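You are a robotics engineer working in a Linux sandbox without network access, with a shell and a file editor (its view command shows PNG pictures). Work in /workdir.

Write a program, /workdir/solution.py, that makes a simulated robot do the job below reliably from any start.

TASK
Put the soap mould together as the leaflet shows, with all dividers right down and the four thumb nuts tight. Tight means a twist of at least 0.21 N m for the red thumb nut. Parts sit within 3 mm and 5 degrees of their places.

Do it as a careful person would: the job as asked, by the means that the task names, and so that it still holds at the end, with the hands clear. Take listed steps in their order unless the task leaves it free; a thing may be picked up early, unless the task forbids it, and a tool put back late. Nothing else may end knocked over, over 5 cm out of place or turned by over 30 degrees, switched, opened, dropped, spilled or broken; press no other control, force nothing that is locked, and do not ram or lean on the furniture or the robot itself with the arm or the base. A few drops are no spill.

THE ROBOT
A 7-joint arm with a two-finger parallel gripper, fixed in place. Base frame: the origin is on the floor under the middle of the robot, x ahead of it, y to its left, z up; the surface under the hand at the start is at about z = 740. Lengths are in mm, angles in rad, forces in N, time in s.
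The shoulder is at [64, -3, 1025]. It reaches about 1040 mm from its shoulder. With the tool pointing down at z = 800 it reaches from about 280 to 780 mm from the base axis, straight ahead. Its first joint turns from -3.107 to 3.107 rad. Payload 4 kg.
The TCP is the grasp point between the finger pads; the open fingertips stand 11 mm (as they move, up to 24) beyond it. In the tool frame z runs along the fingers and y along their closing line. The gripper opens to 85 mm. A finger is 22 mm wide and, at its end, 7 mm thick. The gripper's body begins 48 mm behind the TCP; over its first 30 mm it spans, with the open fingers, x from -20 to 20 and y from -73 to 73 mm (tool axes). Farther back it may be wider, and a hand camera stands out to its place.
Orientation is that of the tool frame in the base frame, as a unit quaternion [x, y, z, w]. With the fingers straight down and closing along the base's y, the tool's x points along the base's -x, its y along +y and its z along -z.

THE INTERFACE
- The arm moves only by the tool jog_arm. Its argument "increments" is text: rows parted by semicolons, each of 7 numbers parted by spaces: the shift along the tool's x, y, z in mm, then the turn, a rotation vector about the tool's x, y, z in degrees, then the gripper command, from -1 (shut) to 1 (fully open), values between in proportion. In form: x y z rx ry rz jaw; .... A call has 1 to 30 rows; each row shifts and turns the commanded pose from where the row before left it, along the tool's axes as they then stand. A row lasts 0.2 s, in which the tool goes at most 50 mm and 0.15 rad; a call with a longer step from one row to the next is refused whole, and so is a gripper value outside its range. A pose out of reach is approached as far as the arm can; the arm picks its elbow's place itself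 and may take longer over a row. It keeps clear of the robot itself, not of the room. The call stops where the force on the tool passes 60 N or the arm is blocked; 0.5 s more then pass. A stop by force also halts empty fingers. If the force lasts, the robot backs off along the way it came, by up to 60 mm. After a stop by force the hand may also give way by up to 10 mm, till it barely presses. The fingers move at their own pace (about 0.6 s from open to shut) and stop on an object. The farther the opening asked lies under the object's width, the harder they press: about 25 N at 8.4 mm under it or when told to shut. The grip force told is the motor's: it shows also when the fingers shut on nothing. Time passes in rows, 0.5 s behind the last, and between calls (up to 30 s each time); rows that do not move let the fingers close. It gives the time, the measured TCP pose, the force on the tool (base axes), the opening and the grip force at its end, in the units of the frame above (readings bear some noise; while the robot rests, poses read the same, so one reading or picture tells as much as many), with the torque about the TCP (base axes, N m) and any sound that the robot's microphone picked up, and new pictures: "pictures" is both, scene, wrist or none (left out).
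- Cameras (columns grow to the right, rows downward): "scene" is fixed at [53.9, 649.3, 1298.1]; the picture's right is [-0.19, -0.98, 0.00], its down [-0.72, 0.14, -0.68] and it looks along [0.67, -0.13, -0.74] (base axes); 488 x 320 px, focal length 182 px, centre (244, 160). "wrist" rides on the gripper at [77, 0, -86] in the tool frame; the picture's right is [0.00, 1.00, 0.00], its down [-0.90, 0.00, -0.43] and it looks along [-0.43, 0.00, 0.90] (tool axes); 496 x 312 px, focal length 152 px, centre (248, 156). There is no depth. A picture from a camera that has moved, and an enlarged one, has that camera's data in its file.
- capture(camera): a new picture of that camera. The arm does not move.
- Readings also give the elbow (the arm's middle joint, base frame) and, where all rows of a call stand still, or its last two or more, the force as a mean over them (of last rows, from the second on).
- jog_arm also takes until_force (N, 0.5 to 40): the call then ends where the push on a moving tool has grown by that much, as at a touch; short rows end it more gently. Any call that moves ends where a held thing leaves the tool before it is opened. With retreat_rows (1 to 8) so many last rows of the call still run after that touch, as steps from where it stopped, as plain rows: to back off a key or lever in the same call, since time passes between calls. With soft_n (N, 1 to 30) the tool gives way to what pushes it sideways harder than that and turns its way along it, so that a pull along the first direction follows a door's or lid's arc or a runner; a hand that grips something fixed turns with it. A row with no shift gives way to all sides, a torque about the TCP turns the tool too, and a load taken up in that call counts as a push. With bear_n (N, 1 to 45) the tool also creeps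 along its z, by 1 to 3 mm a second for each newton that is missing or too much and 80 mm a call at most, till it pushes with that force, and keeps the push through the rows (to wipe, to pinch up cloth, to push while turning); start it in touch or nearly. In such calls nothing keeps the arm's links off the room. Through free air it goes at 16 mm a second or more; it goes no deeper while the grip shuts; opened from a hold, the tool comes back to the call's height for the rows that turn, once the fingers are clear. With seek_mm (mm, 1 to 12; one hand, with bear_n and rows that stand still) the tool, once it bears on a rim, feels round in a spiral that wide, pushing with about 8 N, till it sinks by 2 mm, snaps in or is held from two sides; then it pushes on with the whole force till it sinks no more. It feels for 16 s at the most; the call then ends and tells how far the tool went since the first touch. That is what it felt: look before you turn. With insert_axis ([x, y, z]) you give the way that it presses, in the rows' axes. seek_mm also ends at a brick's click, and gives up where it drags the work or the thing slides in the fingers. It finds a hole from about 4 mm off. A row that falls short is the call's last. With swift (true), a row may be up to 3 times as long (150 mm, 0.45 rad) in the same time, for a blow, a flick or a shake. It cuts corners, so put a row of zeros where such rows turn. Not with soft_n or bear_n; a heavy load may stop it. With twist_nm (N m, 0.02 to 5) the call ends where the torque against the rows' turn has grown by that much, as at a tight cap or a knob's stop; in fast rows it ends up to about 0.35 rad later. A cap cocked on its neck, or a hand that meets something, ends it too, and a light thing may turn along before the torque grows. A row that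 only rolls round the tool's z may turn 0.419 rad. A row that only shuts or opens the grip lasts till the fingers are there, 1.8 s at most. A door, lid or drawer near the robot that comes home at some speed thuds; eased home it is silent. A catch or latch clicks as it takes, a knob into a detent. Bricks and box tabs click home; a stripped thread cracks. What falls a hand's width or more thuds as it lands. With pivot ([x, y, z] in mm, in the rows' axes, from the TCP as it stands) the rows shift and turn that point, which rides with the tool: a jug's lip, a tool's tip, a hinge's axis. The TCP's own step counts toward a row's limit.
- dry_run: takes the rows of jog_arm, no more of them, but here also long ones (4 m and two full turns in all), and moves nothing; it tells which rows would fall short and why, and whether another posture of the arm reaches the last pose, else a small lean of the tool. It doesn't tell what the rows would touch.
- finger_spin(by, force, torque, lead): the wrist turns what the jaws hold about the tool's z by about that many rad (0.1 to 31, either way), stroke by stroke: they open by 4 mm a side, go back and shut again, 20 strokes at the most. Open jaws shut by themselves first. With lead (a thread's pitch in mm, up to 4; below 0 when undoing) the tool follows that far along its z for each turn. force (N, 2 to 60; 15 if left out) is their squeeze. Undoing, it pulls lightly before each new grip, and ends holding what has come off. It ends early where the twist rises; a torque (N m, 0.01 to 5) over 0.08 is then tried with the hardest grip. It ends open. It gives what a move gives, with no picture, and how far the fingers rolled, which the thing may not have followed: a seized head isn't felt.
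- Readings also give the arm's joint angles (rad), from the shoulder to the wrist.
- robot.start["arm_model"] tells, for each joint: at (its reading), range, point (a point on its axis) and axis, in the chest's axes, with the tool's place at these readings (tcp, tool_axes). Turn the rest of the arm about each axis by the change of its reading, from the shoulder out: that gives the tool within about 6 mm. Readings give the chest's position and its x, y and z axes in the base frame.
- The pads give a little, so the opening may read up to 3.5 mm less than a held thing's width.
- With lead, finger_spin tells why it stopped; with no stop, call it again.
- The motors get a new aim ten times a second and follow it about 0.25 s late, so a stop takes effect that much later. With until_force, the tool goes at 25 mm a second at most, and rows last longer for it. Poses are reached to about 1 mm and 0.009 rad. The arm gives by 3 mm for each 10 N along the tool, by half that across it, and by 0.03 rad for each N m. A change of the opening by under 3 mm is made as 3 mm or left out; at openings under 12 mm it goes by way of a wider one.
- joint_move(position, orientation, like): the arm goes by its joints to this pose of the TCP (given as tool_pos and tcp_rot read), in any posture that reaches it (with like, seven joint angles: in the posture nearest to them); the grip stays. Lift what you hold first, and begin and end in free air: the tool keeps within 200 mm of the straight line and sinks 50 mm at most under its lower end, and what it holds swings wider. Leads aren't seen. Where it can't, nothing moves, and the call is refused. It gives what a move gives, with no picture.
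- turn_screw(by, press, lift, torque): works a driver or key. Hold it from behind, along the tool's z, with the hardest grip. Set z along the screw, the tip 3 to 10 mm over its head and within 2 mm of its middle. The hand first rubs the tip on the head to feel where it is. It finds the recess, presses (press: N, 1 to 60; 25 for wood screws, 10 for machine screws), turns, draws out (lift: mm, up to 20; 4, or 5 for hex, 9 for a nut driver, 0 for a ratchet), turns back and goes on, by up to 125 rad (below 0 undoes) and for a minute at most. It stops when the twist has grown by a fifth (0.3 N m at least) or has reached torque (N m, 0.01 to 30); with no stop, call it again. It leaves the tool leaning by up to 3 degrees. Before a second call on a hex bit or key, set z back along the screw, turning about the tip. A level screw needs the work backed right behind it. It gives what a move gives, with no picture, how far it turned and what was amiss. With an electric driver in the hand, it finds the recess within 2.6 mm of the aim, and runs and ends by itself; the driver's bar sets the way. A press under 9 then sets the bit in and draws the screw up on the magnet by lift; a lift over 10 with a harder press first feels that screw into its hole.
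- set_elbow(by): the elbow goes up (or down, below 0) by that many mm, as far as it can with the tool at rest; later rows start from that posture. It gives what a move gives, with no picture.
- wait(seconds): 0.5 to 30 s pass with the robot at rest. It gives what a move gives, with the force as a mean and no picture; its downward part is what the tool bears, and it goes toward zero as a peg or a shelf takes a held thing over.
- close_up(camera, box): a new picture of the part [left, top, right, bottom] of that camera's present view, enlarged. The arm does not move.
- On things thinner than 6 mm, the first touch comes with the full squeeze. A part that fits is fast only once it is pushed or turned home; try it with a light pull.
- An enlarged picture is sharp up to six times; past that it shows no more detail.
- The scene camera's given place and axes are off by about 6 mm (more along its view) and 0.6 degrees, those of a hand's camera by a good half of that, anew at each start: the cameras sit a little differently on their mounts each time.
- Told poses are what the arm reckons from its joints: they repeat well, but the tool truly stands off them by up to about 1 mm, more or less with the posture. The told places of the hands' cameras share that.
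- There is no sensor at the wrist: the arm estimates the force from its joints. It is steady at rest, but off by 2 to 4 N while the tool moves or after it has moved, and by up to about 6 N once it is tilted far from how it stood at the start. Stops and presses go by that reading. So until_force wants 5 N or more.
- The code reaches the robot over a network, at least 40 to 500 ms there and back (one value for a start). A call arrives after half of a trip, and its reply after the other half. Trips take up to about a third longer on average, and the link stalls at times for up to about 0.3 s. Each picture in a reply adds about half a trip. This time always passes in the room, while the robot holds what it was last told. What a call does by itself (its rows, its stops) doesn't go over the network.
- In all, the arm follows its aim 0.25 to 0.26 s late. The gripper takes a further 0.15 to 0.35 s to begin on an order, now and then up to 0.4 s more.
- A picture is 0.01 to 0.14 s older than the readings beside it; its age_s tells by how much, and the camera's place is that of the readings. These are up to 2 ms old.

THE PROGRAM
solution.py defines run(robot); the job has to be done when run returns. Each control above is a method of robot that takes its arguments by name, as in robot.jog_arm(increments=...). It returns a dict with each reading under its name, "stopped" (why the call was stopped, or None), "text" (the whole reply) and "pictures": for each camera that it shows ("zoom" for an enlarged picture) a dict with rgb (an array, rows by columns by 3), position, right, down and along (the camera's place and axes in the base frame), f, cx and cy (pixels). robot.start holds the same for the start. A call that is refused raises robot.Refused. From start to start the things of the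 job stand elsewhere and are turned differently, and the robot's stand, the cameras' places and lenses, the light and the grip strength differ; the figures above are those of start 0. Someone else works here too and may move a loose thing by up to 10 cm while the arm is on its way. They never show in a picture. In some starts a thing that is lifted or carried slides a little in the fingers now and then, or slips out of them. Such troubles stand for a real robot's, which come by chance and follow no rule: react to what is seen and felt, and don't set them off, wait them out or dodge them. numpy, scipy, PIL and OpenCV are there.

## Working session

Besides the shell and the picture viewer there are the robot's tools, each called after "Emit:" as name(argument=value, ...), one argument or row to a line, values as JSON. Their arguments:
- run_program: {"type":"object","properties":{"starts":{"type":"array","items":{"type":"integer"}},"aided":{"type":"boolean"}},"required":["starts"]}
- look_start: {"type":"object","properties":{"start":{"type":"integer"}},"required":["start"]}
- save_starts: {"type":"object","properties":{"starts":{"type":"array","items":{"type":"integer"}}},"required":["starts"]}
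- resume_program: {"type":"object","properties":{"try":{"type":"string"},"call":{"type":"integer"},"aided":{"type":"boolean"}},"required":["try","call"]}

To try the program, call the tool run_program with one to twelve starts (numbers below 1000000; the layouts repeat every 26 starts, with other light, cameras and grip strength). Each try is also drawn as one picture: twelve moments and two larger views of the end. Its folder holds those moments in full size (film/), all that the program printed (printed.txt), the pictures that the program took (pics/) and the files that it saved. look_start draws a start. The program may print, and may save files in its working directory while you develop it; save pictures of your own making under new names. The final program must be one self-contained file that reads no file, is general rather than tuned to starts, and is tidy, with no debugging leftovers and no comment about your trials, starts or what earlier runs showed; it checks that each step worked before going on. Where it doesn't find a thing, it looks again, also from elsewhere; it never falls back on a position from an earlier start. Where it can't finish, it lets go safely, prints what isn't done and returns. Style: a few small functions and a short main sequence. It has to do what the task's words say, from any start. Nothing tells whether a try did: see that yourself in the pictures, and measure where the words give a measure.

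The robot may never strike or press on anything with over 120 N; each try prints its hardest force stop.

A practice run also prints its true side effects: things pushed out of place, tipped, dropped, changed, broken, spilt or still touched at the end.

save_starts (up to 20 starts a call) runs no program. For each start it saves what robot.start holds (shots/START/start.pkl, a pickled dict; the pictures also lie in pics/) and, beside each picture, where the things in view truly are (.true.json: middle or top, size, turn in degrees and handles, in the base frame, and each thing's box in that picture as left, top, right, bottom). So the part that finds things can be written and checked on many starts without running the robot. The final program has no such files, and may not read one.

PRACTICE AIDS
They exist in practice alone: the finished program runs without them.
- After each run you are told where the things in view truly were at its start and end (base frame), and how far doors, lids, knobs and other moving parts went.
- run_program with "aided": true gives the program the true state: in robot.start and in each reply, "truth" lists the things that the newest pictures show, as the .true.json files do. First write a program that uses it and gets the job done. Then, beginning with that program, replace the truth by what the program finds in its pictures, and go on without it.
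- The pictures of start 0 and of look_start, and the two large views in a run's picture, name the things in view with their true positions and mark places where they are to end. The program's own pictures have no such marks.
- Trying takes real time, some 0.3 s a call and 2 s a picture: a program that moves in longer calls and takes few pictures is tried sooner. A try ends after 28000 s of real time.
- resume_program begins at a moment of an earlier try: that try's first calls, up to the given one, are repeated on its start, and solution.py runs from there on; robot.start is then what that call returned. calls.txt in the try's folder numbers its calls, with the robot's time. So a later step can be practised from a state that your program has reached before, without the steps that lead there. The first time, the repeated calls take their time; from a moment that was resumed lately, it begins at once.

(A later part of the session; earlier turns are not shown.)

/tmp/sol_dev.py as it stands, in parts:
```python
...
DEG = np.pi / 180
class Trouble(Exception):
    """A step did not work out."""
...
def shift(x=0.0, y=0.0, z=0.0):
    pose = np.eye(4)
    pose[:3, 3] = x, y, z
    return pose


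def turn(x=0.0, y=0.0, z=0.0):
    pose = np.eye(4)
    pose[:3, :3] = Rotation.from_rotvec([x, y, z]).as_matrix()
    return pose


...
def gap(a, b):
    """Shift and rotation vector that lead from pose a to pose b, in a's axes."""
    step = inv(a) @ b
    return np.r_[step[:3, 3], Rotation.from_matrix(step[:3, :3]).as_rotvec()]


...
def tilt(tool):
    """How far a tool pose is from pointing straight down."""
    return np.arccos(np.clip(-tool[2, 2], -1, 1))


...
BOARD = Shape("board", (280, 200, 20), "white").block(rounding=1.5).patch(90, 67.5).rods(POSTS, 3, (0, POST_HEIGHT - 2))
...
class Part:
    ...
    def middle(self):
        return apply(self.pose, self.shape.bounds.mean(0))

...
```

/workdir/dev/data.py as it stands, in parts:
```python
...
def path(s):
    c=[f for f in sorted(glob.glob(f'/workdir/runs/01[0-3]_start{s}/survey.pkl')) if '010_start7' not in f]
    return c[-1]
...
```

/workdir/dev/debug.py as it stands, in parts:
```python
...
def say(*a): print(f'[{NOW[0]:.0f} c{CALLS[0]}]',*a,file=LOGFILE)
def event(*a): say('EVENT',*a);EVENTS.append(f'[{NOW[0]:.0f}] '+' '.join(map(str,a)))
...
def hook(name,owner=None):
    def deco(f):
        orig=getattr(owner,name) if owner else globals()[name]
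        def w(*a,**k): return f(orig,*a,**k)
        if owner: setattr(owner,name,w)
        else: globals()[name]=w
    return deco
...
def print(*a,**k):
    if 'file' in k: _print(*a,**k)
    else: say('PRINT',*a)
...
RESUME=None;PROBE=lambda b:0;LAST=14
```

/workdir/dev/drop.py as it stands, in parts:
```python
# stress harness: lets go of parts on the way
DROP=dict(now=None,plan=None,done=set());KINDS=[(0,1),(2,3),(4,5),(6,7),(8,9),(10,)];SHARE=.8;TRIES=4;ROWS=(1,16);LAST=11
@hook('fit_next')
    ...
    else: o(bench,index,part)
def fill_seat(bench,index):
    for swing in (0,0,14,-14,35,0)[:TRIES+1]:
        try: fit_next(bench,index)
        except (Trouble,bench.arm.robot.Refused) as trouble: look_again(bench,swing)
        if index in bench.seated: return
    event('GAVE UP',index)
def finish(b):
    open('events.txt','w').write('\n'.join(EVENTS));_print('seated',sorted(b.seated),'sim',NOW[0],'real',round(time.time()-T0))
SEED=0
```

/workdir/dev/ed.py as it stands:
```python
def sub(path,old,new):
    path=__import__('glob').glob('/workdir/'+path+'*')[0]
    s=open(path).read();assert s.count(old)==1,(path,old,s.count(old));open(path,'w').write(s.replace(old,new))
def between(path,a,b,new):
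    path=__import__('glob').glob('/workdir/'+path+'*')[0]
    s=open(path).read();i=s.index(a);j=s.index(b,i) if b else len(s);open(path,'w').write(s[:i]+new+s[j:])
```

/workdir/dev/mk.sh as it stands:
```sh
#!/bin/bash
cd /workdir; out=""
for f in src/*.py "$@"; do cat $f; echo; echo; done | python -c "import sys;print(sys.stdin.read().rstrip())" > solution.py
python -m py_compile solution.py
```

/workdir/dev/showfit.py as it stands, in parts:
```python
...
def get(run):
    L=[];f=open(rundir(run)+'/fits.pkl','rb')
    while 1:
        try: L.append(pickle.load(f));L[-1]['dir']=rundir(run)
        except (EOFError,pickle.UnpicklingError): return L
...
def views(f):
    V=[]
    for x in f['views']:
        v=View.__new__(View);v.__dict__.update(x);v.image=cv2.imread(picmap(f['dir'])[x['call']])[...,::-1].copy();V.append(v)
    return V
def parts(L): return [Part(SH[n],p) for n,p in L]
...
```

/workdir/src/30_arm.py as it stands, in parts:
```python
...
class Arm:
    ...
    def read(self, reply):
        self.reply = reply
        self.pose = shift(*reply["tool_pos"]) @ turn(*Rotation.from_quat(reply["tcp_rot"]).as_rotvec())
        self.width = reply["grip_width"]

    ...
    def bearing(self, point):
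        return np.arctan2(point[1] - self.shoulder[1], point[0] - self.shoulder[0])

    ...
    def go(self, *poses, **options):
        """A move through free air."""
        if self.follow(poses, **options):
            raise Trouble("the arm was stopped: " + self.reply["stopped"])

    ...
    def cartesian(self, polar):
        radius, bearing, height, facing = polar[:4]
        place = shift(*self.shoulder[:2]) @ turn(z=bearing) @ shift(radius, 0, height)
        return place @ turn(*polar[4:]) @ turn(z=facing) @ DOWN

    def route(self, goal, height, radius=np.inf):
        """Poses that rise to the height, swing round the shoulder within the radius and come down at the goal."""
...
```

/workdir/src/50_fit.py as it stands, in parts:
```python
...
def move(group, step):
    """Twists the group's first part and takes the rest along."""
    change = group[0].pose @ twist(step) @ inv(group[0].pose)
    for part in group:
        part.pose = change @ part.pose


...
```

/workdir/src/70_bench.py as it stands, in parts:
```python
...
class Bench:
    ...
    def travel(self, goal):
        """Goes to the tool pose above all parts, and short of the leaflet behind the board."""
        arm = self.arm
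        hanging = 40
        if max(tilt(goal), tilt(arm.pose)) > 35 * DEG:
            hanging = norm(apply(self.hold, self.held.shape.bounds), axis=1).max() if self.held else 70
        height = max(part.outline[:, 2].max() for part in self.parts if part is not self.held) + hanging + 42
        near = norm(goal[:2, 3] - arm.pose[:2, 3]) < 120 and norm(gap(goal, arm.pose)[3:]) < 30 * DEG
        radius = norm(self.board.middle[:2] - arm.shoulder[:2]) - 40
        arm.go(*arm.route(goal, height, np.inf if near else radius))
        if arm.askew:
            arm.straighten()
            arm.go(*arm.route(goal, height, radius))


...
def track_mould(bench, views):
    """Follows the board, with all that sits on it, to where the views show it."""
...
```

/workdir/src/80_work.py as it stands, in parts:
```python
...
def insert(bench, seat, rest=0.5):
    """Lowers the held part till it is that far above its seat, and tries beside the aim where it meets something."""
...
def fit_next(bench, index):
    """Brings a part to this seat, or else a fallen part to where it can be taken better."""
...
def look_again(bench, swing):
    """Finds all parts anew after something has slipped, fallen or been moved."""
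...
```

```bash
cd /workdir/dev; time python - <<'E'
from showfit import *
import types
for run,i in(('023_start34',101),('024_start39',303)):
  L=get(run);f=L[i];V=views(f)
  b=types.SimpleNamespace(board=Part(BOARD,f['p0']));b.mould=[b.board]+parts(f['group'][1:]);b.parts=b.mould+[p for p in parts(f['others']) if not any(np.allclose(p.pose,q.pose,atol=1) for q in b.mould)]
  track_mould(b,V);good=b.board.pose;print(good[:3,3])
  rng=np.random.default_rng(0)
  for k in range(6):
    move(b.mould,gap(b.board.pose,good@shift(*rng.uniform(-70,70,2))@turn(z=rng.uniform(-12,12)*DEG)))
    try: track_mould(b,V);print(gap(good,b.board.pose).round(1))
    except Trouble: print('FAIL')
E
```

```text
[508.88 255.55 758.91]
[ 0.  -0.   0.1 -0.   0.  -0. ]
[ 0.  -0.   0.1 -0.   0.  -0. ]
[ 0.  -0.   0.1 -0.   0.  -0. ]
[ 0.  -0.   0.1 -0.   0.  -0. ]
[ 0.  -0.   0.1 -0.   0.  -0. ]
[ 0.  -0.   0.1 -0.   0.  -0. ]
[497.44 428.78 759.99]
[-0.   0.  -0.1  0.  -0.  -0. ]
[-0.   0.  -0.1  0.  -0.  -0. ]
[-0.   0.  -0.1  0.  -0.  -0. ]
[-0.   0.  -0.1  0.  -0.  -0. ]
[-0.   0.  -0.1  0.  -0.  -0. ]
[-0.   0.  -0.1  0.  -0.  -0. ]
real	1m16.624s
user	1m16.408s
sys	0m0.990s
```

```bash
cd /workdir && cat > dev/opt.py <<'E'
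LAST=2;RESUME='/workdir/runs/022_start33/state180.pkl'
E
cat >> dev/debug.py <<'E'
@hook('drag')
def _(o,bench,part):
    event('drag',part.shape.name,part.middle.round(),part.pose[2,:3].round(2));o(bench,part)
@hook('straighten',Arm)
def _(o,self):
    j=self.reply['joint angles'];a=self.askew;o(self);say('  straighten',j,self.reply['joint angles'])
    if a and CALLS[0]>3: event('askew',j[:3],self.reply['joint angles'][:3])
E
dev/mk.sh dev/debug.py dev/opt.py
```

```text
(no output)
```

Emit:
resume_program(
  try="022_start33",
  call=180,
  aided=true,
)

```text
start 33: the program ran to its end; ended at 512 s after 154 calls; force stops 0; side effects: none; picture: runs/027_start33/film.png
truly, at the start (base frame, mm): soap mould board middle [576.0, 317.0, 788.0], turned -50.0 degrees; long mould wall middle [458.0, 761.0, 765.0], turned -37.0 degrees; short mould wall middle [300.0, 534.0, 765.0], turned -37.0 degrees; long mould wall middle [345.0, 565.0, 765.0], turned 131.0 degrees; short mould wall middle [286.0, 451.0, 765.0], turned -44.0 degrees; white divider middle [810.0, 144.0, 772.0], turned -53.0 degrees; blue divider middle [750.0, 97.0, 772.0], turned -53.0 degrees; clamp bar middle [261.0, 353.0, 746.0], turned -23.0 degrees; white divider middle [840.0, 167.0, 772.0], turned -53.0 degrees; blue divider middle [780.0, 120.0, 772.0], turned -53.0 degrees; clamp bar middle [679.0, -24.0, 746.0], turned 26.0 degrees; red thumb nut middle [332.0, 234.0, 748.0], turned 90.0 degrees; red thumb nut middle [427.0, 262.0, 748.0], turned -21.0 degrees; red thumb nut middle [377.0, 163.0, 748.0], turned 4.0 degrees; red thumb nut middle [486.0, 166.0, 748.0], turned -106.0 degrees
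truly, at the end (base frame, mm): soap mould board middle [576.0, 317.0, 788.0], turned -50.0 degrees; long mould wall middle [635.0, 367.0, 785.0], turned -50.0 degrees; short mould wall middle [300.0, 534.0, 765.0], turned -37.0 degrees; long mould wall middle [518.0, 268.0, 785.0], turned 130.0 degrees; short mould wall middle [286.0, 451.0, 765.0], turned -44.0 degrees; white divider middle [810.0, 144.0, 772.0], turned -53.0 degrees; blue divider middle [750.0, 97.0, 772.0], turned -53.0 degrees; clamp bar middle [261.0, 353.0, 746.0], turned -23.0 degrees; white divider middle [840.0, 167.0, 772.0], turned -53.0 degrees; blue divider middle [780.0, 120.0, 772.0], turned -53.0 degrees; clamp bar middle [679.0, -24.0, 746.0], turned 26.0 degrees; red thumb nut middle [332.0, 234.0, 748.0], turned 90.0 degrees; red thumb nut middle [427.0, 262.0, 748.0], turned -21.0 degrees; red thumb nut middle [377.0, 163.0, 748.0], turned 4.0 degrees; red thumb nut middle [486.0, 166.0, 748.0], turned -106.0 degrees
[0] drag long wall [451. 743. 749.] [ 0.   -1.    0.01]
[263] trouble 1 the long wall had to be drawn out
[330] lost 32 long wall found [(array([418., 681., 749.]), array([-0.  , -1.  , -0.01]), array([ 0.6, -0.3,  0.2]))]
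[432] askew [2.185, -1.787, 1.681] [0.485, 0.159, 0.031]
seated [0, 1] sim 512.4 real 467
```

```bash
cd /workdir && grep -v "n [2-4][0-9]$\|truth\|PRINT\|^joints\|^chest\|^elbow" runs/027_start33/log.txt | sed 's/pred.*//; s/{.force.: //' | cut -c1-160 | grep -v "feel 6.*False" | head -48
```

```text
[0 c0] PART 1 long wall
[0 c0]   plan long wall 1 cost 200.0 0.6s
[0 c0]   plan long wall 30 cost 200.0 6.8s
[0 c0] EVENT drag long wall [451. 743. 749.] [ 0.   -1.    0.01]
[243 c1]   grip 0 0.0 36.0 F [1.0, -1.0, 0.1] J [0.986, 1.204, -0.016, 0.182, 0.014, 1.712, 0.089] 
[257 c4]   feel {'step': 2} True left [  0.41   0.25 -15.91] [ 0.14 -0.7  -0.04] F [-0.6, -0.5, 0.5] w 0.0
[263 c5]   feel 12} False left [ 0.04 -0.43 -1.31] [-0.15 -0.23  0.03] F [1.3, -0.5, 4.0] w 0.0
[263 c5] EVENT trouble 1 the long wall had to be drawn out
[263 c5] ['fit_next', 'drag']
[264 c6]   grip 10.0 9.7 0.1 F [1.8, -1.0, 5.1] J [1.082, 1.086, -0.019, 0.97, 0.03, 0.737, -0.021] 
[273 c9]   grip 85 85.3 0.1 F [0.9, 0.1, -1.3] J [1.018, 0.216, -0.091, 1.471, 0.021, 1.459, -0.017] 
[275 c11]   straighten [1.018, 0.216, -0.091, 1.471, 0.021, 1.459, -0.017] [1.087, 0.164, 0.0, 1.534, 0.0, 1.445, -0.014]
[298 c46] SURVEY missing {'long wall': 1}
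[330 c69] EVENT lost 32 long wall found [(array([418., 681., 749.]), array([-0.  , -1.  , -0.01]), array([ 0.6, -0.3,  0.2]))]
[330 c69] PART 1 long wall
[330 c69]   plan long wall 1 cost 200.0 0.6s
[330 c69]   plan long wall 30 cost 4.9 w 50.0 open 60 [-8. 16. 25. 88. 19. 19.] tilt 24 5.9s
[330 c69]   plan long wall 30 cost 4.9 w 50.0 open 60 [-8. 16. 25. 88. 19. 19.] tilt 24 5.7s
[352 c73]   fit 36 long wall q0.89 [ 0.36  0.01 -0.07 -0.   -0.03  0.  ] n 2
[352 c73]   plan long wall 30 cost 5.0 w 50.0 open 60 [-8. 16. 25. 88. 19. 19.] tilt 24 5.5s
[358 c74]   grip 60.5 61.2 0.1 F [0.6, -1.3, 0.0] J [0.885, 1.319, -0.419, 0.162, -0.002, 1.541, 1.375] 
[363 c76]   feel 8, 'step': 6} False left [ 0.27  0.1  -0.36] [0.28 0.12 0.02] F [1.6, 0.7, -0.6] w 61.2
[363 c78]   fit 37 long wall q0.80 [-0.15  0.01  0.02  0.   -0.02  0.  ] n 2
[365 c79]   feel 8} False left [ 0.01 -0.25 -0.67] [ 0.14  0.06 -0.03] F [1.0, 0.9, 0.4] w 61.2
[368 c80]   feel 8, 'step': 4} False left [ 0.26 -0.31  0.19] [ 0.14  0.06 -0.03] F [1.5, -0.6, 1.2] w 61.2
[370 c81]   grip 0 50.0 44.9 F [1.7, -0.4, 1.0] J [0.883, 1.473, -0.407, 0.188, -0.009, 1.403, 1.436] 
[380 c90]   HOLD 39 long wall changed [ 0. -0.  0.  0. -0.  0.] true-est [0.12 0.33 0.55] (90, [819.0, 1079.0])
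[390 c94]   feel 6, 'step': 1} True left [ -0.18  -0.29 -15.29] [0.11 0.14 0.02] F [1.2, -3.0, -2.4] w 50.0
[391 c95]   grip 60.0 60.3 0.1 F [0.8, -2.7, -2.1] J [1.108, 1.016, 0.101, 1.337, 1.089, 1.34, 0.812] 
[393 c96] PART 1 long wall
[393 c96]   plan long wall 1 cost 5.7 w 18.0 open 28 [-5.  0.  6. -0. 12.  0.] tilt 78 0.3s
[393 c96]   plan long wall 1 cost 5.7 w 18.0 open 28 [-5.  0.  6. -0. 12.  0.] tilt 78 0.3s
[432 c103]   straighten [2.185, -1.787, 1.681, 2.527, -0.229, -0.745, -1.162] [0.485, 0.159, 0.031, 1.539, -0.002, 1.44, -0.571]
[432 c103] EVENT askew [2.185, -1.787, 1.681] [0.485, 0.159, 0.031]
[440 c107]   fit 40 long wall q0.89 [-0.02 -1.13  0.39  1.34 -0.   -0.  ] n 2
[440 c107]   plan long wall 1 cost 6.0 w 18.0 open 28 [-5. -0.  6.  0. 12.  0.] tilt 78 0.3s
[441 c108]   grip 28.0 27.6 0.1 F [1.0, -3.9, -0.7] J [0.157, 0.923, 0.304, 2.517, -2.19, 1.719, 0.075] 
[448 c110]   feel 8, 'step': 6} False left [ 0.07 -0.54 -0.22] [-0.01 -0.24 -0.2 ] F [0.5, -4.0, -0.1] w 27.6
[448 c112]   fit 41 long wall q0.88 [ 0.08 -0.29 -0.32 -0.71 -0.   -0.  ] n 2
[450 c113]   feel 8} False left [ 0.53 -0.4  -0.05] [-0.27  0.16 -0.39] F [1.2, -4.4, -0.6] w 27.6
[453 c114]   feel 8, 'step': 4} False left [ 0.12 -0.73 -0.3 ] [ 0.19  0.2  -0.23] F [1.3, -3.5, -0.6] w 27.6
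[454 c115]   grip 0 18.1 44.7 F [1.8, -3.6, -0.4] J [0.375, 0.948, 0.201, 2.278, -2.506, 1.52, -0.091] 
[468 c124]   HOLD 43 long wall changed [-0. -0.  0.  0.  0.  0.] true-est [-0.62 -0.22 -0.2 ] (0, [871.0, 922.0])
[468 c126]   fit 44 board q0.91 [-0.54  0.01 -0.02 -0.   -0.   -0.04] n 2
[471 c130]   HOLD 45 long wall changed [-0. -0. -0. -0.  0.  0.] true-est [-0.03  0.13 -0.18] (0, [845.0, 896.0])
[471 c132]   fit 46 board q0.88 [-0.02 -0.36  0.01 -0.   -0.    0.01] n 2
[491 c139]   feel 6, 'step': 1.3} True left [-0.52 -0.62 -6.17] [-0.06  0.02  0.06] F [0.0, 0.2, 1.2] w 18.1
[492 c140]   grip 28.1 28.0 0.0 F [0.3, 0.5, 1.1] J [0.524, 1.178, 0.216, 0.632, -0.407, 1.414, 1.92] 
```

View /workdir/runs/027_start33/film.png

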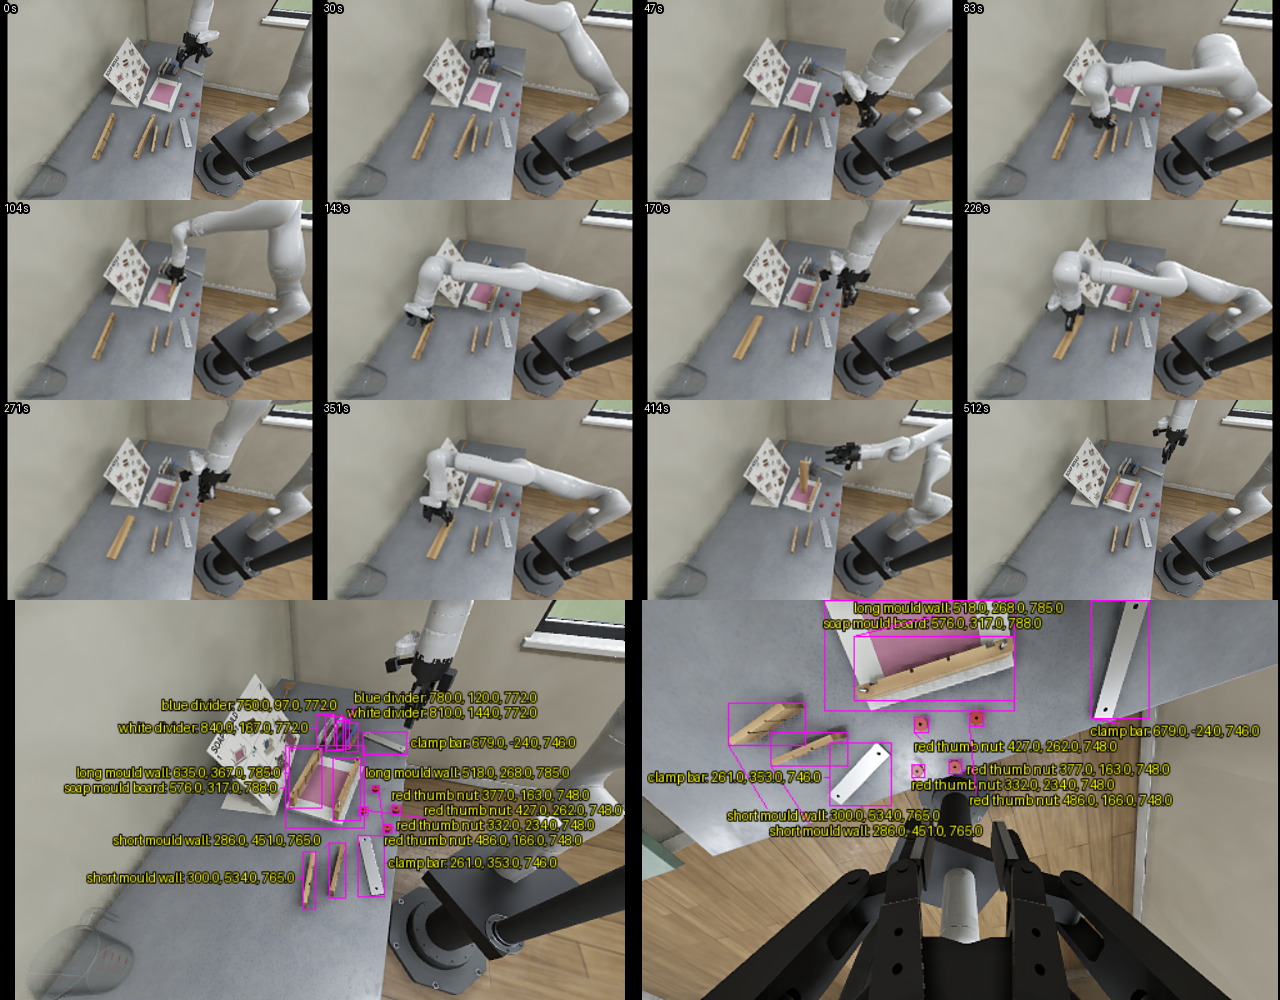

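```bash
cd /workdir && python - <<'E'
import sys;sys.path.insert(0,'dev')
from ed import *
sub('src/70','''        arm.go(*arm.route(goal, height, np.inf if near else radius))
''','''        if not near and min(tilt(goal), tilt(arm.pose)) > 35 * DEG:
            arm.go(*arm.route(arm.cartesian([radius, arm.bearing(arm.pose[:3, 3]), height, 0, 0, 0, 0]), height))
        arm.go(*arm.route(goal, height, np.inf if near else radius))
''')
s=open('dev/drop.py').read()
a=s.index('def fill_seat');b=s.index('def finish')
s=s[:a]+'''def fill_seat(bench,index):
    for swing in (0,0,0,14,-14,35,0,0):
        try:
            if bench.unsure: look_again(bench,swing)
            fit_next(bench,index)
        except (Trouble,bench.arm.robot.Refused) as trouble: bench.unsure=True
        if index in bench.seated: return
    raise Trouble('GAVE UP %d'%index)
'''+s[b:]
s=s.replace("KINDS=[(0,1),(2,3),(4,5),(6,7),(8,9),(10,)];SHARE=.8;TRIES=4;ROWS=(1,16)","KINDS=[(0,1,2,3),(4,5),(6,7),(8,9,10),(10,)];SHARE=.85;ROWS=(1,12)")
open('dev/drop.py','w').write(s)
E
dev/mk.sh dev/debug.py dev/drop.py
```

```text
(no output)
```

Emit:
run_program(
  starts=[26,28,30,34,35,36,7,15],
  aided=true,
)

```text
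start 26: the program ran to its end; ended at 1414 s after 1125 calls; force stops 0; side effects: none; picture: runs/028_start26/film.png
truly, at the start (base frame, mm): soap mould board middle [452.0, 327.0, 788.0], turned -44.0 degrees; long mould wall middle [433.0, 632.0, 765.0], turned -67.0 degrees; short mould wall middle [212.0, 521.0, 765.0], turned -51.0 degrees; long mould wall middle [241.0, 597.0, 765.0], turned -48.0 degrees; short mould wall middle [229.0, 438.0, 765.0], turned -53.0 degrees; white divider middle [683.0, 202.0, 772.0], turned -47.0 degrees; blue divider middle [627.0, 151.0, 772.0], turned -47.0 degrees; clamp bar middle [142.0, 403.0, 746.0], turned -53.0 degrees; white divider middle [711.0, 228.0, 772.0], turned -47.0 degrees; blue divider middle [655.0, 177.0, 772.0], turned -47.0 degrees; clamp bar middle [500.0, 81.0, 746.0], turned 31.0 degrees; red thumb nut middle [258.0, 270.0, 748.0], turned 86.0 degrees; red thumb nut middle [343.0, 180.0, 748.0], turned 124.0 degrees; red thumb nut middle [407.0, 171.0, 748.0], turned -39.0 degrees; red thumb nut middle [373.0, 122.0, 748.0], turned 94.0 degrees; divider holder middle [669.0, 189.0, 751.0], turned -47.0 degrees
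truly, at the end (base frame, mm): soap mould board middle [452.0, 327.0, 788.0], turned -44.0 degrees; long mould wall middle [505.0, 383.0, 785.0], turned -44.0 degrees; short mould wall middle [523.0, 262.0, 785.0], turned -133.0 degrees; long mould wall middle [400.0, 271.0, 785.0], turned 136.0 degrees; short mould wall middle [382.0, 392.0, 785.0], turned 47.0 degrees; white divider middle [467.0, 344.0, 784.0], turned 137.0 degrees; blue divider middle [474.0, 307.0, 784.0], turned 47.0 degrees; clamp bar middle [372.0, 405.0, 816.0], turned -134.0 degrees; white divider middle [437.0, 310.0, 784.0], turned 137.0 degrees; blue divider middle [430.0, 347.0, 784.0], turned -133.0 degrees; clamp bar middle [534.0, 250.0, 816.0], turned 47.0 degrees; red thumb nut middle [266.0, 279.0, 748.0], turned 93.0 degrees; red thumb nut middle [318.0, 348.0, 836.0], turned -94.0 degrees; red thumb nut middle [407.0, 171.0, 748.0], turned -39.0 degrees; red thumb nut middle [373.0, 122.0, 748.0], turned 94.0 degrees
seated [0, 1, 2, 3, 4, 5, 6, 7, 8, 9, 10] sim 1414.1 real 1679

start 28: the program ran to its end; ended at 952 s after 513 calls; force stops 0; side effects: none; picture: runs/028_start28/film.png
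truly, at the start (base frame, mm): soap mould board middle [462.0, 432.0, 788.0], turned -45.0 degrees; long mould wall middle [232.0, 774.0, 765.0], turned -35.0 degrees; short mould wall middle [194.0, 622.0, 765.0], turned -43.0 degrees; long mould wall middle [241.0, 656.0, 765.0], turned -50.0 degrees; short mould wall middle [145.0, 595.0, 765.0], turned -60.0 degrees; white divider middle [726.0, 276.0, 772.0], turned -64.0 degrees; blue divider middle [658.0, 243.0, 772.0], turned -64.0 degrees; clamp bar middle [78.0, 534.0, 746.0], turned -34.0 degrees; white divider middle [760.0, 293.0, 772.0], turned -64.0 degrees; blue divider middle [692.0, 259.0, 772.0], turned -64.0 degrees; clamp bar middle [570.0, 110.0, 746.0], turned -79.0 degrees; red thumb nut middle [292.0, 353.0, 748.0], turned -166.0 degrees; red thumb nut middle [445.0, 251.0, 748.0], turned -139.0 degrees; red thumb nut middle [371.0, 298.0, 748.0], turned 43.0 degrees; red thumb nut middle [406.0, 136.0, 748.0], turned -89.0 degrees; divider holder middle [709.0, 268.0, 751.0], turned -64.0 degrees
truly, at the end (base frame, mm): soap mould board middle [462.0, 432.0, 788.0], turned -45.0 degrees; long mould wall middle [464.0, 437.0, 890.0], turned -96.0 degrees; short mould wall middle [194.0, 622.0, 765.0], turned -43.0 degrees; long mould wall middle [409.0, 378.0, 785.0], turned 135.0 degrees; short mould wall middle [145.0, 595.0, 765.0], turned -60.0 degrees; white divider middle [726.0, 276.0, 772.0], turned -64.0 degrees; blue divider middle [658.0, 243.0, 772.0], turned -64.0 degrees; clamp bar middle [78.0, 534.0, 746.0], turned -34.0 degrees; white divider middle [760.0, 293.0, 772.0], turned -64.0 degrees; blue divider middle [692.0, 259.0, 772.0], turned -64.0 degrees; clamp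 bar middle [570.0, 110.0, 746.0], turned -79.0 degrees; red thumb nut middle [292.0, 353.0, 748.0], turned -166.0 degrees; red thumb nut middle [445.0, 251.0, 748.0], turned -139.0 degrees; red thumb nut middle [371.0, 298.0, 748.0], turned 43.0 degrees; red thumb nut middle [406.0, 136.0, 748.0], turned -89.0 degrees
seated [0] sim 951.6 real 863

start 30: the program ran to its end; ended at 1263 s after 873 calls; force stops 0; side effects: none; picture: runs/028_start30/film.png
truly, at the start (base frame, mm): soap mould board middle [531.0, -180.0, 788.0], turned -94.0 degrees; long mould wall middle [597.0, 190.0, 765.0], turned -85.0 degrees; short mould wall middle [483.0, 78.0, 765.0], turned -89.0 degrees; long mould wall middle [544.0, 200.0, 765.0], turned -90.0 degrees; short mould wall middle [426.0, 109.0, 765.0], turned -88.0 degrees; white divider middle [565.0, -449.0, 772.0], turned -87.0 degrees; blue divider middle [489.0, -453.0, 772.0], turned -87.0 degrees; clamp bar middle [344.0, 134.0, 746.0], turned -112.0 degrees; white divider middle [603.0, -447.0, 772.0], turned -87.0 degrees; blue divider middle [527.0, -451.0, 772.0], turned -87.0 degrees; clamp bar middle [381.0, -495.0, 746.0], turned -114.0 degrees; red thumb nut middle [326.0, -47.0, 748.0], turned 7.0 degrees; red thumb nut middle [302.0, -261.0, 748.0], turned -167.0 degrees; red thumb nut middle [347.0, -166.0, 748.0], turned 75.0 degrees; red thumb nut middle [359.0, -310.0, 748.0], turned -111.0 degrees; divider holder middle [546.0, -450.0, 751.0], turned -87.0 degrees
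truly, at the end (base frame, mm): soap mould board middle [531.0, -180.0, 788.0], turned -94.0 degrees; long mould wall middle [456.0, -174.0, 785.0], turned 86.0 degrees; short mould wall middle [539.0, -84.0, 785.0], turned -4.0 degrees; long mould wall middle [608.0, -185.0, 785.0], turned -94.0 degrees; short mould wall middle [526.0, -275.0, 785.0], turned 176.0 degrees; white divider middle [509.0, -178.0, 784.0], turned 86.0 degrees; blue divider middle [530.0, -210.0, 784.0], turned -4.0 degrees; clamp bar middle [344.0, 134.0, 746.0], turned -112.0 degrees; white divider middle [554.0, -182.0, 784.0], turned 86.0 degrees; blue divider middle [398.0, -225.0, 742.0], turned 87.0 degrees; clamp bar middle [381.0, -495.0, 746.0], turned -114.0 degrees; red thumb nut middle [326.0, -47.0, 748.0], turned 7.0 degrees; red thumb nut middle [302.0, -261.0, 748.0], turned -167.0 degrees; red thumb nut middle [309.0, -181.0, 748.0], turned 36.0 degrees; red thumb nut middle [355.0, -309.0, 748.0], turned -117.0 degrees; divider holder middle [546.0, -450.0, 751.0], turned -87.0 degrees
seated [0, 1, 2, 3, 4, 5, 6] sim 1263.3 real 1425

start 34: the program ran to its end; ended at 2012 s after 1379 calls; force stops 0; side effects: none; picture: runs/028_start34/film.png
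truly, at the start (base frame, mm): soap mould board middle [504.0, 295.0, 788.0], turned -46.0 degrees; long mould wall middle [317.0, 607.0, 765.0], turned 128.0 degrees; short mould wall middle [310.0, 463.0, 765.0], turned -37.0 degrees; long mould wall middle [320.0, 521.0, 765.0], turned -47.0 degrees; short mould wall middle [224.0, 456.0, 765.0], turned -49.0 degrees; white divider middle [762.0, 88.0, 772.0], turned -19.0 degrees; blue divider middle [737.0, 16.0, 772.0], turned -19.0 degrees; clamp bar middle [268.0, 323.0, 746.0], turned 139.0 degrees; white divider middle [774.0, 124.0, 772.0], turned -19.0 degrees; blue divider middle [750.0, 52.0, 772.0], turned -19.0 degrees; clamp bar middle [572.0, -4.0, 746.0], turned 115.0 degrees; red thumb nut middle [269.0, 240.0, 748.0], turned -59.0 degrees; red thumb nut middle [361.0, 137.0, 748.0], turned -45.0 degrees; red thumb nut middle [429.0, 75.0, 748.0], turned 117.0 degrees; red thumb nut middle [620.0, 130.0, 748.0], turned -61.0 degrees; divider holder middle [756.0, 70.0, 751.0], turned -19.0 degrees
truly, at the end (base frame, mm): soap mould board middle [504.0, 295.0, 788.0], turned -46.0 degrees; long mould wall middle [559.0, 349.0, 785.0], turned 134.0 degrees; short mould wall middle [436.0, 363.0, 785.0], turned -135.0 degrees; long mould wall middle [449.0, 241.0, 785.0], turned 134.0 degrees; short mould wall middle [571.0, 227.0, 785.0], turned -135.0 degrees; white divider middle [488.0, 279.0, 784.0], turned 135.0 degrees; blue divider middle [482.0, 316.0, 784.0], turned -135.0 degrees; clamp bar middle [426.0, 376.0, 816.0], turned 45.0 degrees; white divider middle [520.0, 311.0, 784.0], turned -45.0 degrees; blue divider middle [525.0, 274.0, 784.0], turned 45.0 degrees; clamp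 bar middle [582.0, 215.0, 816.0], turned 44.0 degrees; red thumb nut middle [269.0, 240.0, 748.0], turned -59.0 degrees; red thumb nut middle [360.0, 137.0, 748.0], turned -27.0 degrees; red thumb nut middle [371.0, 322.0, 836.0], turned -111.0 degrees; red thumb nut middle [593.0, -27.0, 748.0], turned 62.0 degrees
seated [0, 1, 2, 3, 4, 5, 6, 7, 8, 9, 10] sim 2011.5 real 2233

start 35: the program ran to its end; ended at 1535 s after 857 calls; force stops 0; side effects: none; picture: runs/028_start35/film.png
truly, at the start (base frame, mm): soap mould board middle [458.0, 480.0, 788.0], turned -45.0 degrees; long mould wall middle [285.0, 756.0, 765.0], turned -47.0 degrees; short mould wall middle [233.0, 613.0, 765.0], turned -39.0 degrees; long mould wall middle [224.0, 728.0, 765.0], turned -51.0 degrees; short mould wall middle [187.0, 552.0, 765.0], turned -47.0 degrees; white divider middle [711.0, 280.0, 772.0], turned -37.0 degrees; blue divider middle [666.0, 220.0, 772.0], turned -37.0 degrees; clamp bar middle [148.0, 505.0, 746.0], turned 134.0 degrees; white divider middle [734.0, 311.0, 772.0], turned -37.0 degrees; blue divider middle [688.0, 250.0, 772.0], turned -37.0 degrees; clamp bar middle [508.0, 127.0, 746.0], turned 176.0 degrees; red thumb nut middle [241.0, 344.0, 748.0], turned 59.0 degrees; red thumb nut middle [324.0, 333.0, 748.0], turned -62.0 degrees; red thumb nut middle [298.0, 265.0, 748.0], turned -20.0 degrees; red thumb nut middle [366.0, 228.0, 748.0], turned 138.0 degrees
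truly, at the end (base frame, mm): soap mould board middle [458.0, 480.0, 788.0], turned -45.0 degrees; long mould wall middle [513.0, 534.0, 785.0], turned -45.0 degrees; short mould wall middle [526.0, 413.0, 785.0], turned -135.0 degrees; long mould wall middle [404.0, 427.0, 785.0], turned 135.0 degrees; short mould wall middle [391.0, 549.0, 785.0], turned -135.0 degrees; white divider middle [474.0, 496.0, 784.0], turned -45.0 degrees; blue divider middle [666.0, 219.0, 772.0], turned -37.0 degrees; clamp bar middle [148.0, 505.0, 746.0], turned 134.0 degrees; white divider middle [681.0, 280.0, 773.0], turned -37.0 degrees; blue divider middle [687.0, 248.0, 772.0], turned -37.0 degrees; clamp bar middle [508.0, 127.0, 746.0], turned 176.0 degrees; red thumb nut middle [241.0, 344.0, 748.0], turned 59.0 degrees; red thumb nut middle [324.0, 333.0, 748.0], turned -62.0 degrees; red thumb nut middle [298.0, 265.0, 748.0], turned -20.0 degrees; red thumb nut middle [366.0, 228.0, 748.0], turned 138.0 degrees; divider holder middle [700.0, 265.0, 751.0], turned -37.0 degrees
seated [0, 1, 2, 3, 4] sim 1534.4 real 1480

start 36: the program ran to its end; ended at 2196 s after 1362 calls; force stops 0; side effects: none; picture: runs/028_start36/film.png
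truly, at the start (base frame, mm): soap mould board middle [522.0, 386.0, 788.0], turned -45.0 degrees; long mould wall middle [405.0, 688.0, 765.0], turned -48.0 degrees; short mould wall middle [255.0, 580.0, 765.0], turned -57.0 degrees; long mould wall middle [317.0, 611.0, 765.0], turned -37.0 degrees; short mould wall middle [241.0, 439.0, 765.0], turned -41.0 degrees; white divider middle [780.0, 156.0, 772.0], turned -50.0 degrees; blue divider middle [722.0, 107.0, 772.0], turned -50.0 degrees; clamp bar middle [161.0, 418.0, 746.0], turned -39.0 degrees; white divider middle [809.0, 180.0, 772.0], turned -50.0 degrees; blue divider middle [751.0, 131.0, 772.0], turned -50.0 degrees; clamp bar middle [565.0, 96.0, 746.0], turned -38.0 degrees; red thumb nut middle [364.0, 306.0, 748.0], turned 158.0 degrees; red thumb nut middle [340.0, 232.0, 748.0], turned 93.0 degrees; red thumb nut middle [406.0, 273.0, 748.0], turned 107.0 degrees; red thumb nut middle [422.0, 167.0, 748.0], turned 4.0 degrees
truly, at the end (base frame, mm): soap mould board middle [523.0, 386.0, 788.0], turned -45.0 degrees; long mould wall middle [577.0, 440.0, 785.0], turned -45.0 degrees; short mould wall middle [455.0, 455.0, 785.0], turned 45.0 degrees; long mould wall middle [469.0, 332.0, 785.0], turned 135.0 degrees; short mould wall middle [591.0, 318.0, 785.0], turned -135.0 degrees; white divider middle [539.0, 402.0, 784.0], turned 135.0 degrees; blue divider middle [502.0, 408.0, 784.0], turned -135.0 degrees; clamp bar middle [603.0, 307.0, 816.0], turned -135.0 degrees; white divider middle [507.0, 371.0, 784.0], turned 135.0 degrees; blue divider middle [544.0, 366.0, 784.0], turned -135.0 degrees; clamp bar middle [444.0, 466.0, 816.0], turned 45.0 degrees; red thumb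 nut middle [390.0, 411.0, 836.0], turned -61.0 degrees; red thumb nut middle [340.0, 232.0, 748.0], turned 93.0 degrees; red thumb nut middle [407.0, 316.0, 748.0], turned 173.0 degrees; red thumb nut middle [422.0, 167.0, 748.0], turned 4.0 degrees
seated [0, 1, 2, 3, 4, 5, 6, 7, 8, 9, 10] sim 2195.5 real 2555

start 7: the program ran to its end; ended at 1278 s after 930 calls; force stops 0; side effects: none; picture: runs/028_start7/film.png
truly, at the start (base frame, mm): soap mould board middle [576.0, 317.0, 788.0], turned -50.0 degrees; long mould wall middle [458.0, 761.0, 765.0], turned -37.0 degrees; short mould wall middle [300.0, 534.0, 765.0], turned -37.0 degrees; long mould wall middle [345.0, 565.0, 765.0], turned 131.0 degrees; short mould wall middle [286.0, 451.0, 765.0], turned -44.0 degrees; white divider middle [810.0, 144.0, 772.0], turned -52.0 degrees; blue divider middle [750.0, 97.0, 772.0], turned -52.0 degrees; clamp bar middle [261.0, 353.0, 746.0], turned -23.0 degrees; white divider middle [840.0, 167.0, 772.0], turned -52.0 degrees; blue divider middle [780.0, 121.0, 772.0], turned -52.0 degrees; clamp bar middle [679.0, -24.0, 746.0], turned 26.0 degrees; red thumb nut middle [332.0, 234.0, 748.0], turned 90.0 degrees; red thumb nut middle [427.0, 262.0, 748.0], turned -21.0 degrees; red thumb nut middle [377.0, 163.0, 748.0], turned 4.0 degrees; red thumb nut middle [486.0, 166.0, 748.0], turned -106.0 degrees
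truly, at the end (base frame, mm): soap mould board middle [576.0, 317.0, 788.0], turned -50.0 degrees; long mould wall middle [518.0, 268.0, 785.0], turned 131.0 degrees; short mould wall middle [639.0, 245.0, 785.0], turned -140.0 degrees; long mould wall middle [634.0, 367.0, 785.0], turned -50.0 degrees; short mould wall middle [513.0, 390.0, 785.0], turned 40.0 degrees; white divider middle [593.0, 332.0, 784.0], turned -49.0 degrees; blue divider middle [556.0, 340.0, 784.0], turned 40.0 degrees; clamp bar middle [649.0, 233.0, 816.0], turned -140.0 degrees; white divider middle [558.0, 303.0, 784.0], turned 131.0 degrees; blue divider middle [595.0, 295.0, 784.0], turned -140.0 degrees; clamp bar middle [504.0, 402.0, 816.0], turned 41.0 degrees; red thumb nut middle [332.0, 234.0, 748.0], turned 90.0 degrees; red thumb nut middle [445.0, 353.0, 836.0], turned 65.0 degrees; red thumb nut middle [377.0, 163.0, 748.0], turned 4.0 degrees; red thumb nut middle [486.0, 166.0, 748.0], turned -106.0 degrees
seated [0, 1, 2, 3, 4, 5, 6, 7, 8, 9, 10] sim 1277.8 real 1541

start 15: the program ran to its end; ended at 1355 s after 883 calls; force stops 0; side effects: none; picture: runs/028_start15/film.png
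truly, at the start (base frame, mm): soap mould board middle [513.0, 302.0, 788.0], turned -38.0 degrees; long mould wall middle [334.0, 571.0, 765.0], turned -50.0 degrees; short mould wall middle [310.0, 441.0, 765.0], turned -46.0 degrees; long mould wall middle [229.0, 594.0, 765.0], turned -43.0 degrees; short mould wall middle [252.0, 427.0, 765.0], turned -46.0 degrees; white divider middle [785.0, 120.0, 772.0], turned -66.0 degrees; blue divider middle [716.0, 89.0, 772.0], turned -66.0 degrees; clamp bar middle [221.0, 386.0, 746.0], turned -40.0 degrees; white divider middle [819.0, 136.0, 772.0], turned -66.0 degrees; blue divider middle [750.0, 105.0, 772.0], turned -66.0 degrees; clamp bar middle [599.0, 20.0, 746.0], turned 177.0 degrees; red thumb nut middle [255.0, 249.0, 748.0], turned 152.0 degrees; red thumb nut middle [339.0, 196.0, 748.0], turned 123.0 degrees; red thumb nut middle [480.0, 121.0, 748.0], turned 60.0 degrees; red thumb nut middle [416.0, 94.0, 748.0], turned -46.0 degrees; divider holder middle [768.0, 112.0, 751.0], turned -66.0 degrees
truly, at the end (base frame, mm): soap mould board middle [509.0, 299.0, 788.0], turned -37.0 degrees; long mould wall middle [555.0, 362.0, 785.0], turned -37.0 degrees; short mould wall middle [587.0, 244.0, 785.0], turned 53.0 degrees; long mould wall middle [463.0, 238.0, 785.0], turned 143.0 degrees; short mould wall middle [433.0, 359.0, 785.0], turned -127.0 degrees; white divider middle [524.0, 319.0, 784.0], turned 143.0 degrees; blue divider middle [720.0, 89.0, 772.0], turned -64.0 degrees; clamp bar middle [223.0, 388.0, 746.0], turned -39.0 degrees; white divider middle [486.0, 269.0, 784.0], turned 143.0 degrees; blue divider middle [754.0, 106.0, 772.0], turned -64.0 degrees; clamp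 bar middle [599.0, 20.0, 746.0], turned 177.0 degrees; red thumb nut middle [255.0, 249.0, 748.0], turned 152.0 degrees; red thumb nut middle [339.0, 196.0, 748.0], turned 123.0 degrees; red thumb nut middle [480.0, 121.0, 748.0], turned 60.0 degrees; red thumb nut middle [416.0, 94.0, 748.0], turned -46.0 degrees
seated [0, 1, 2, 3, 4] sim 1354.7 real 1548
```

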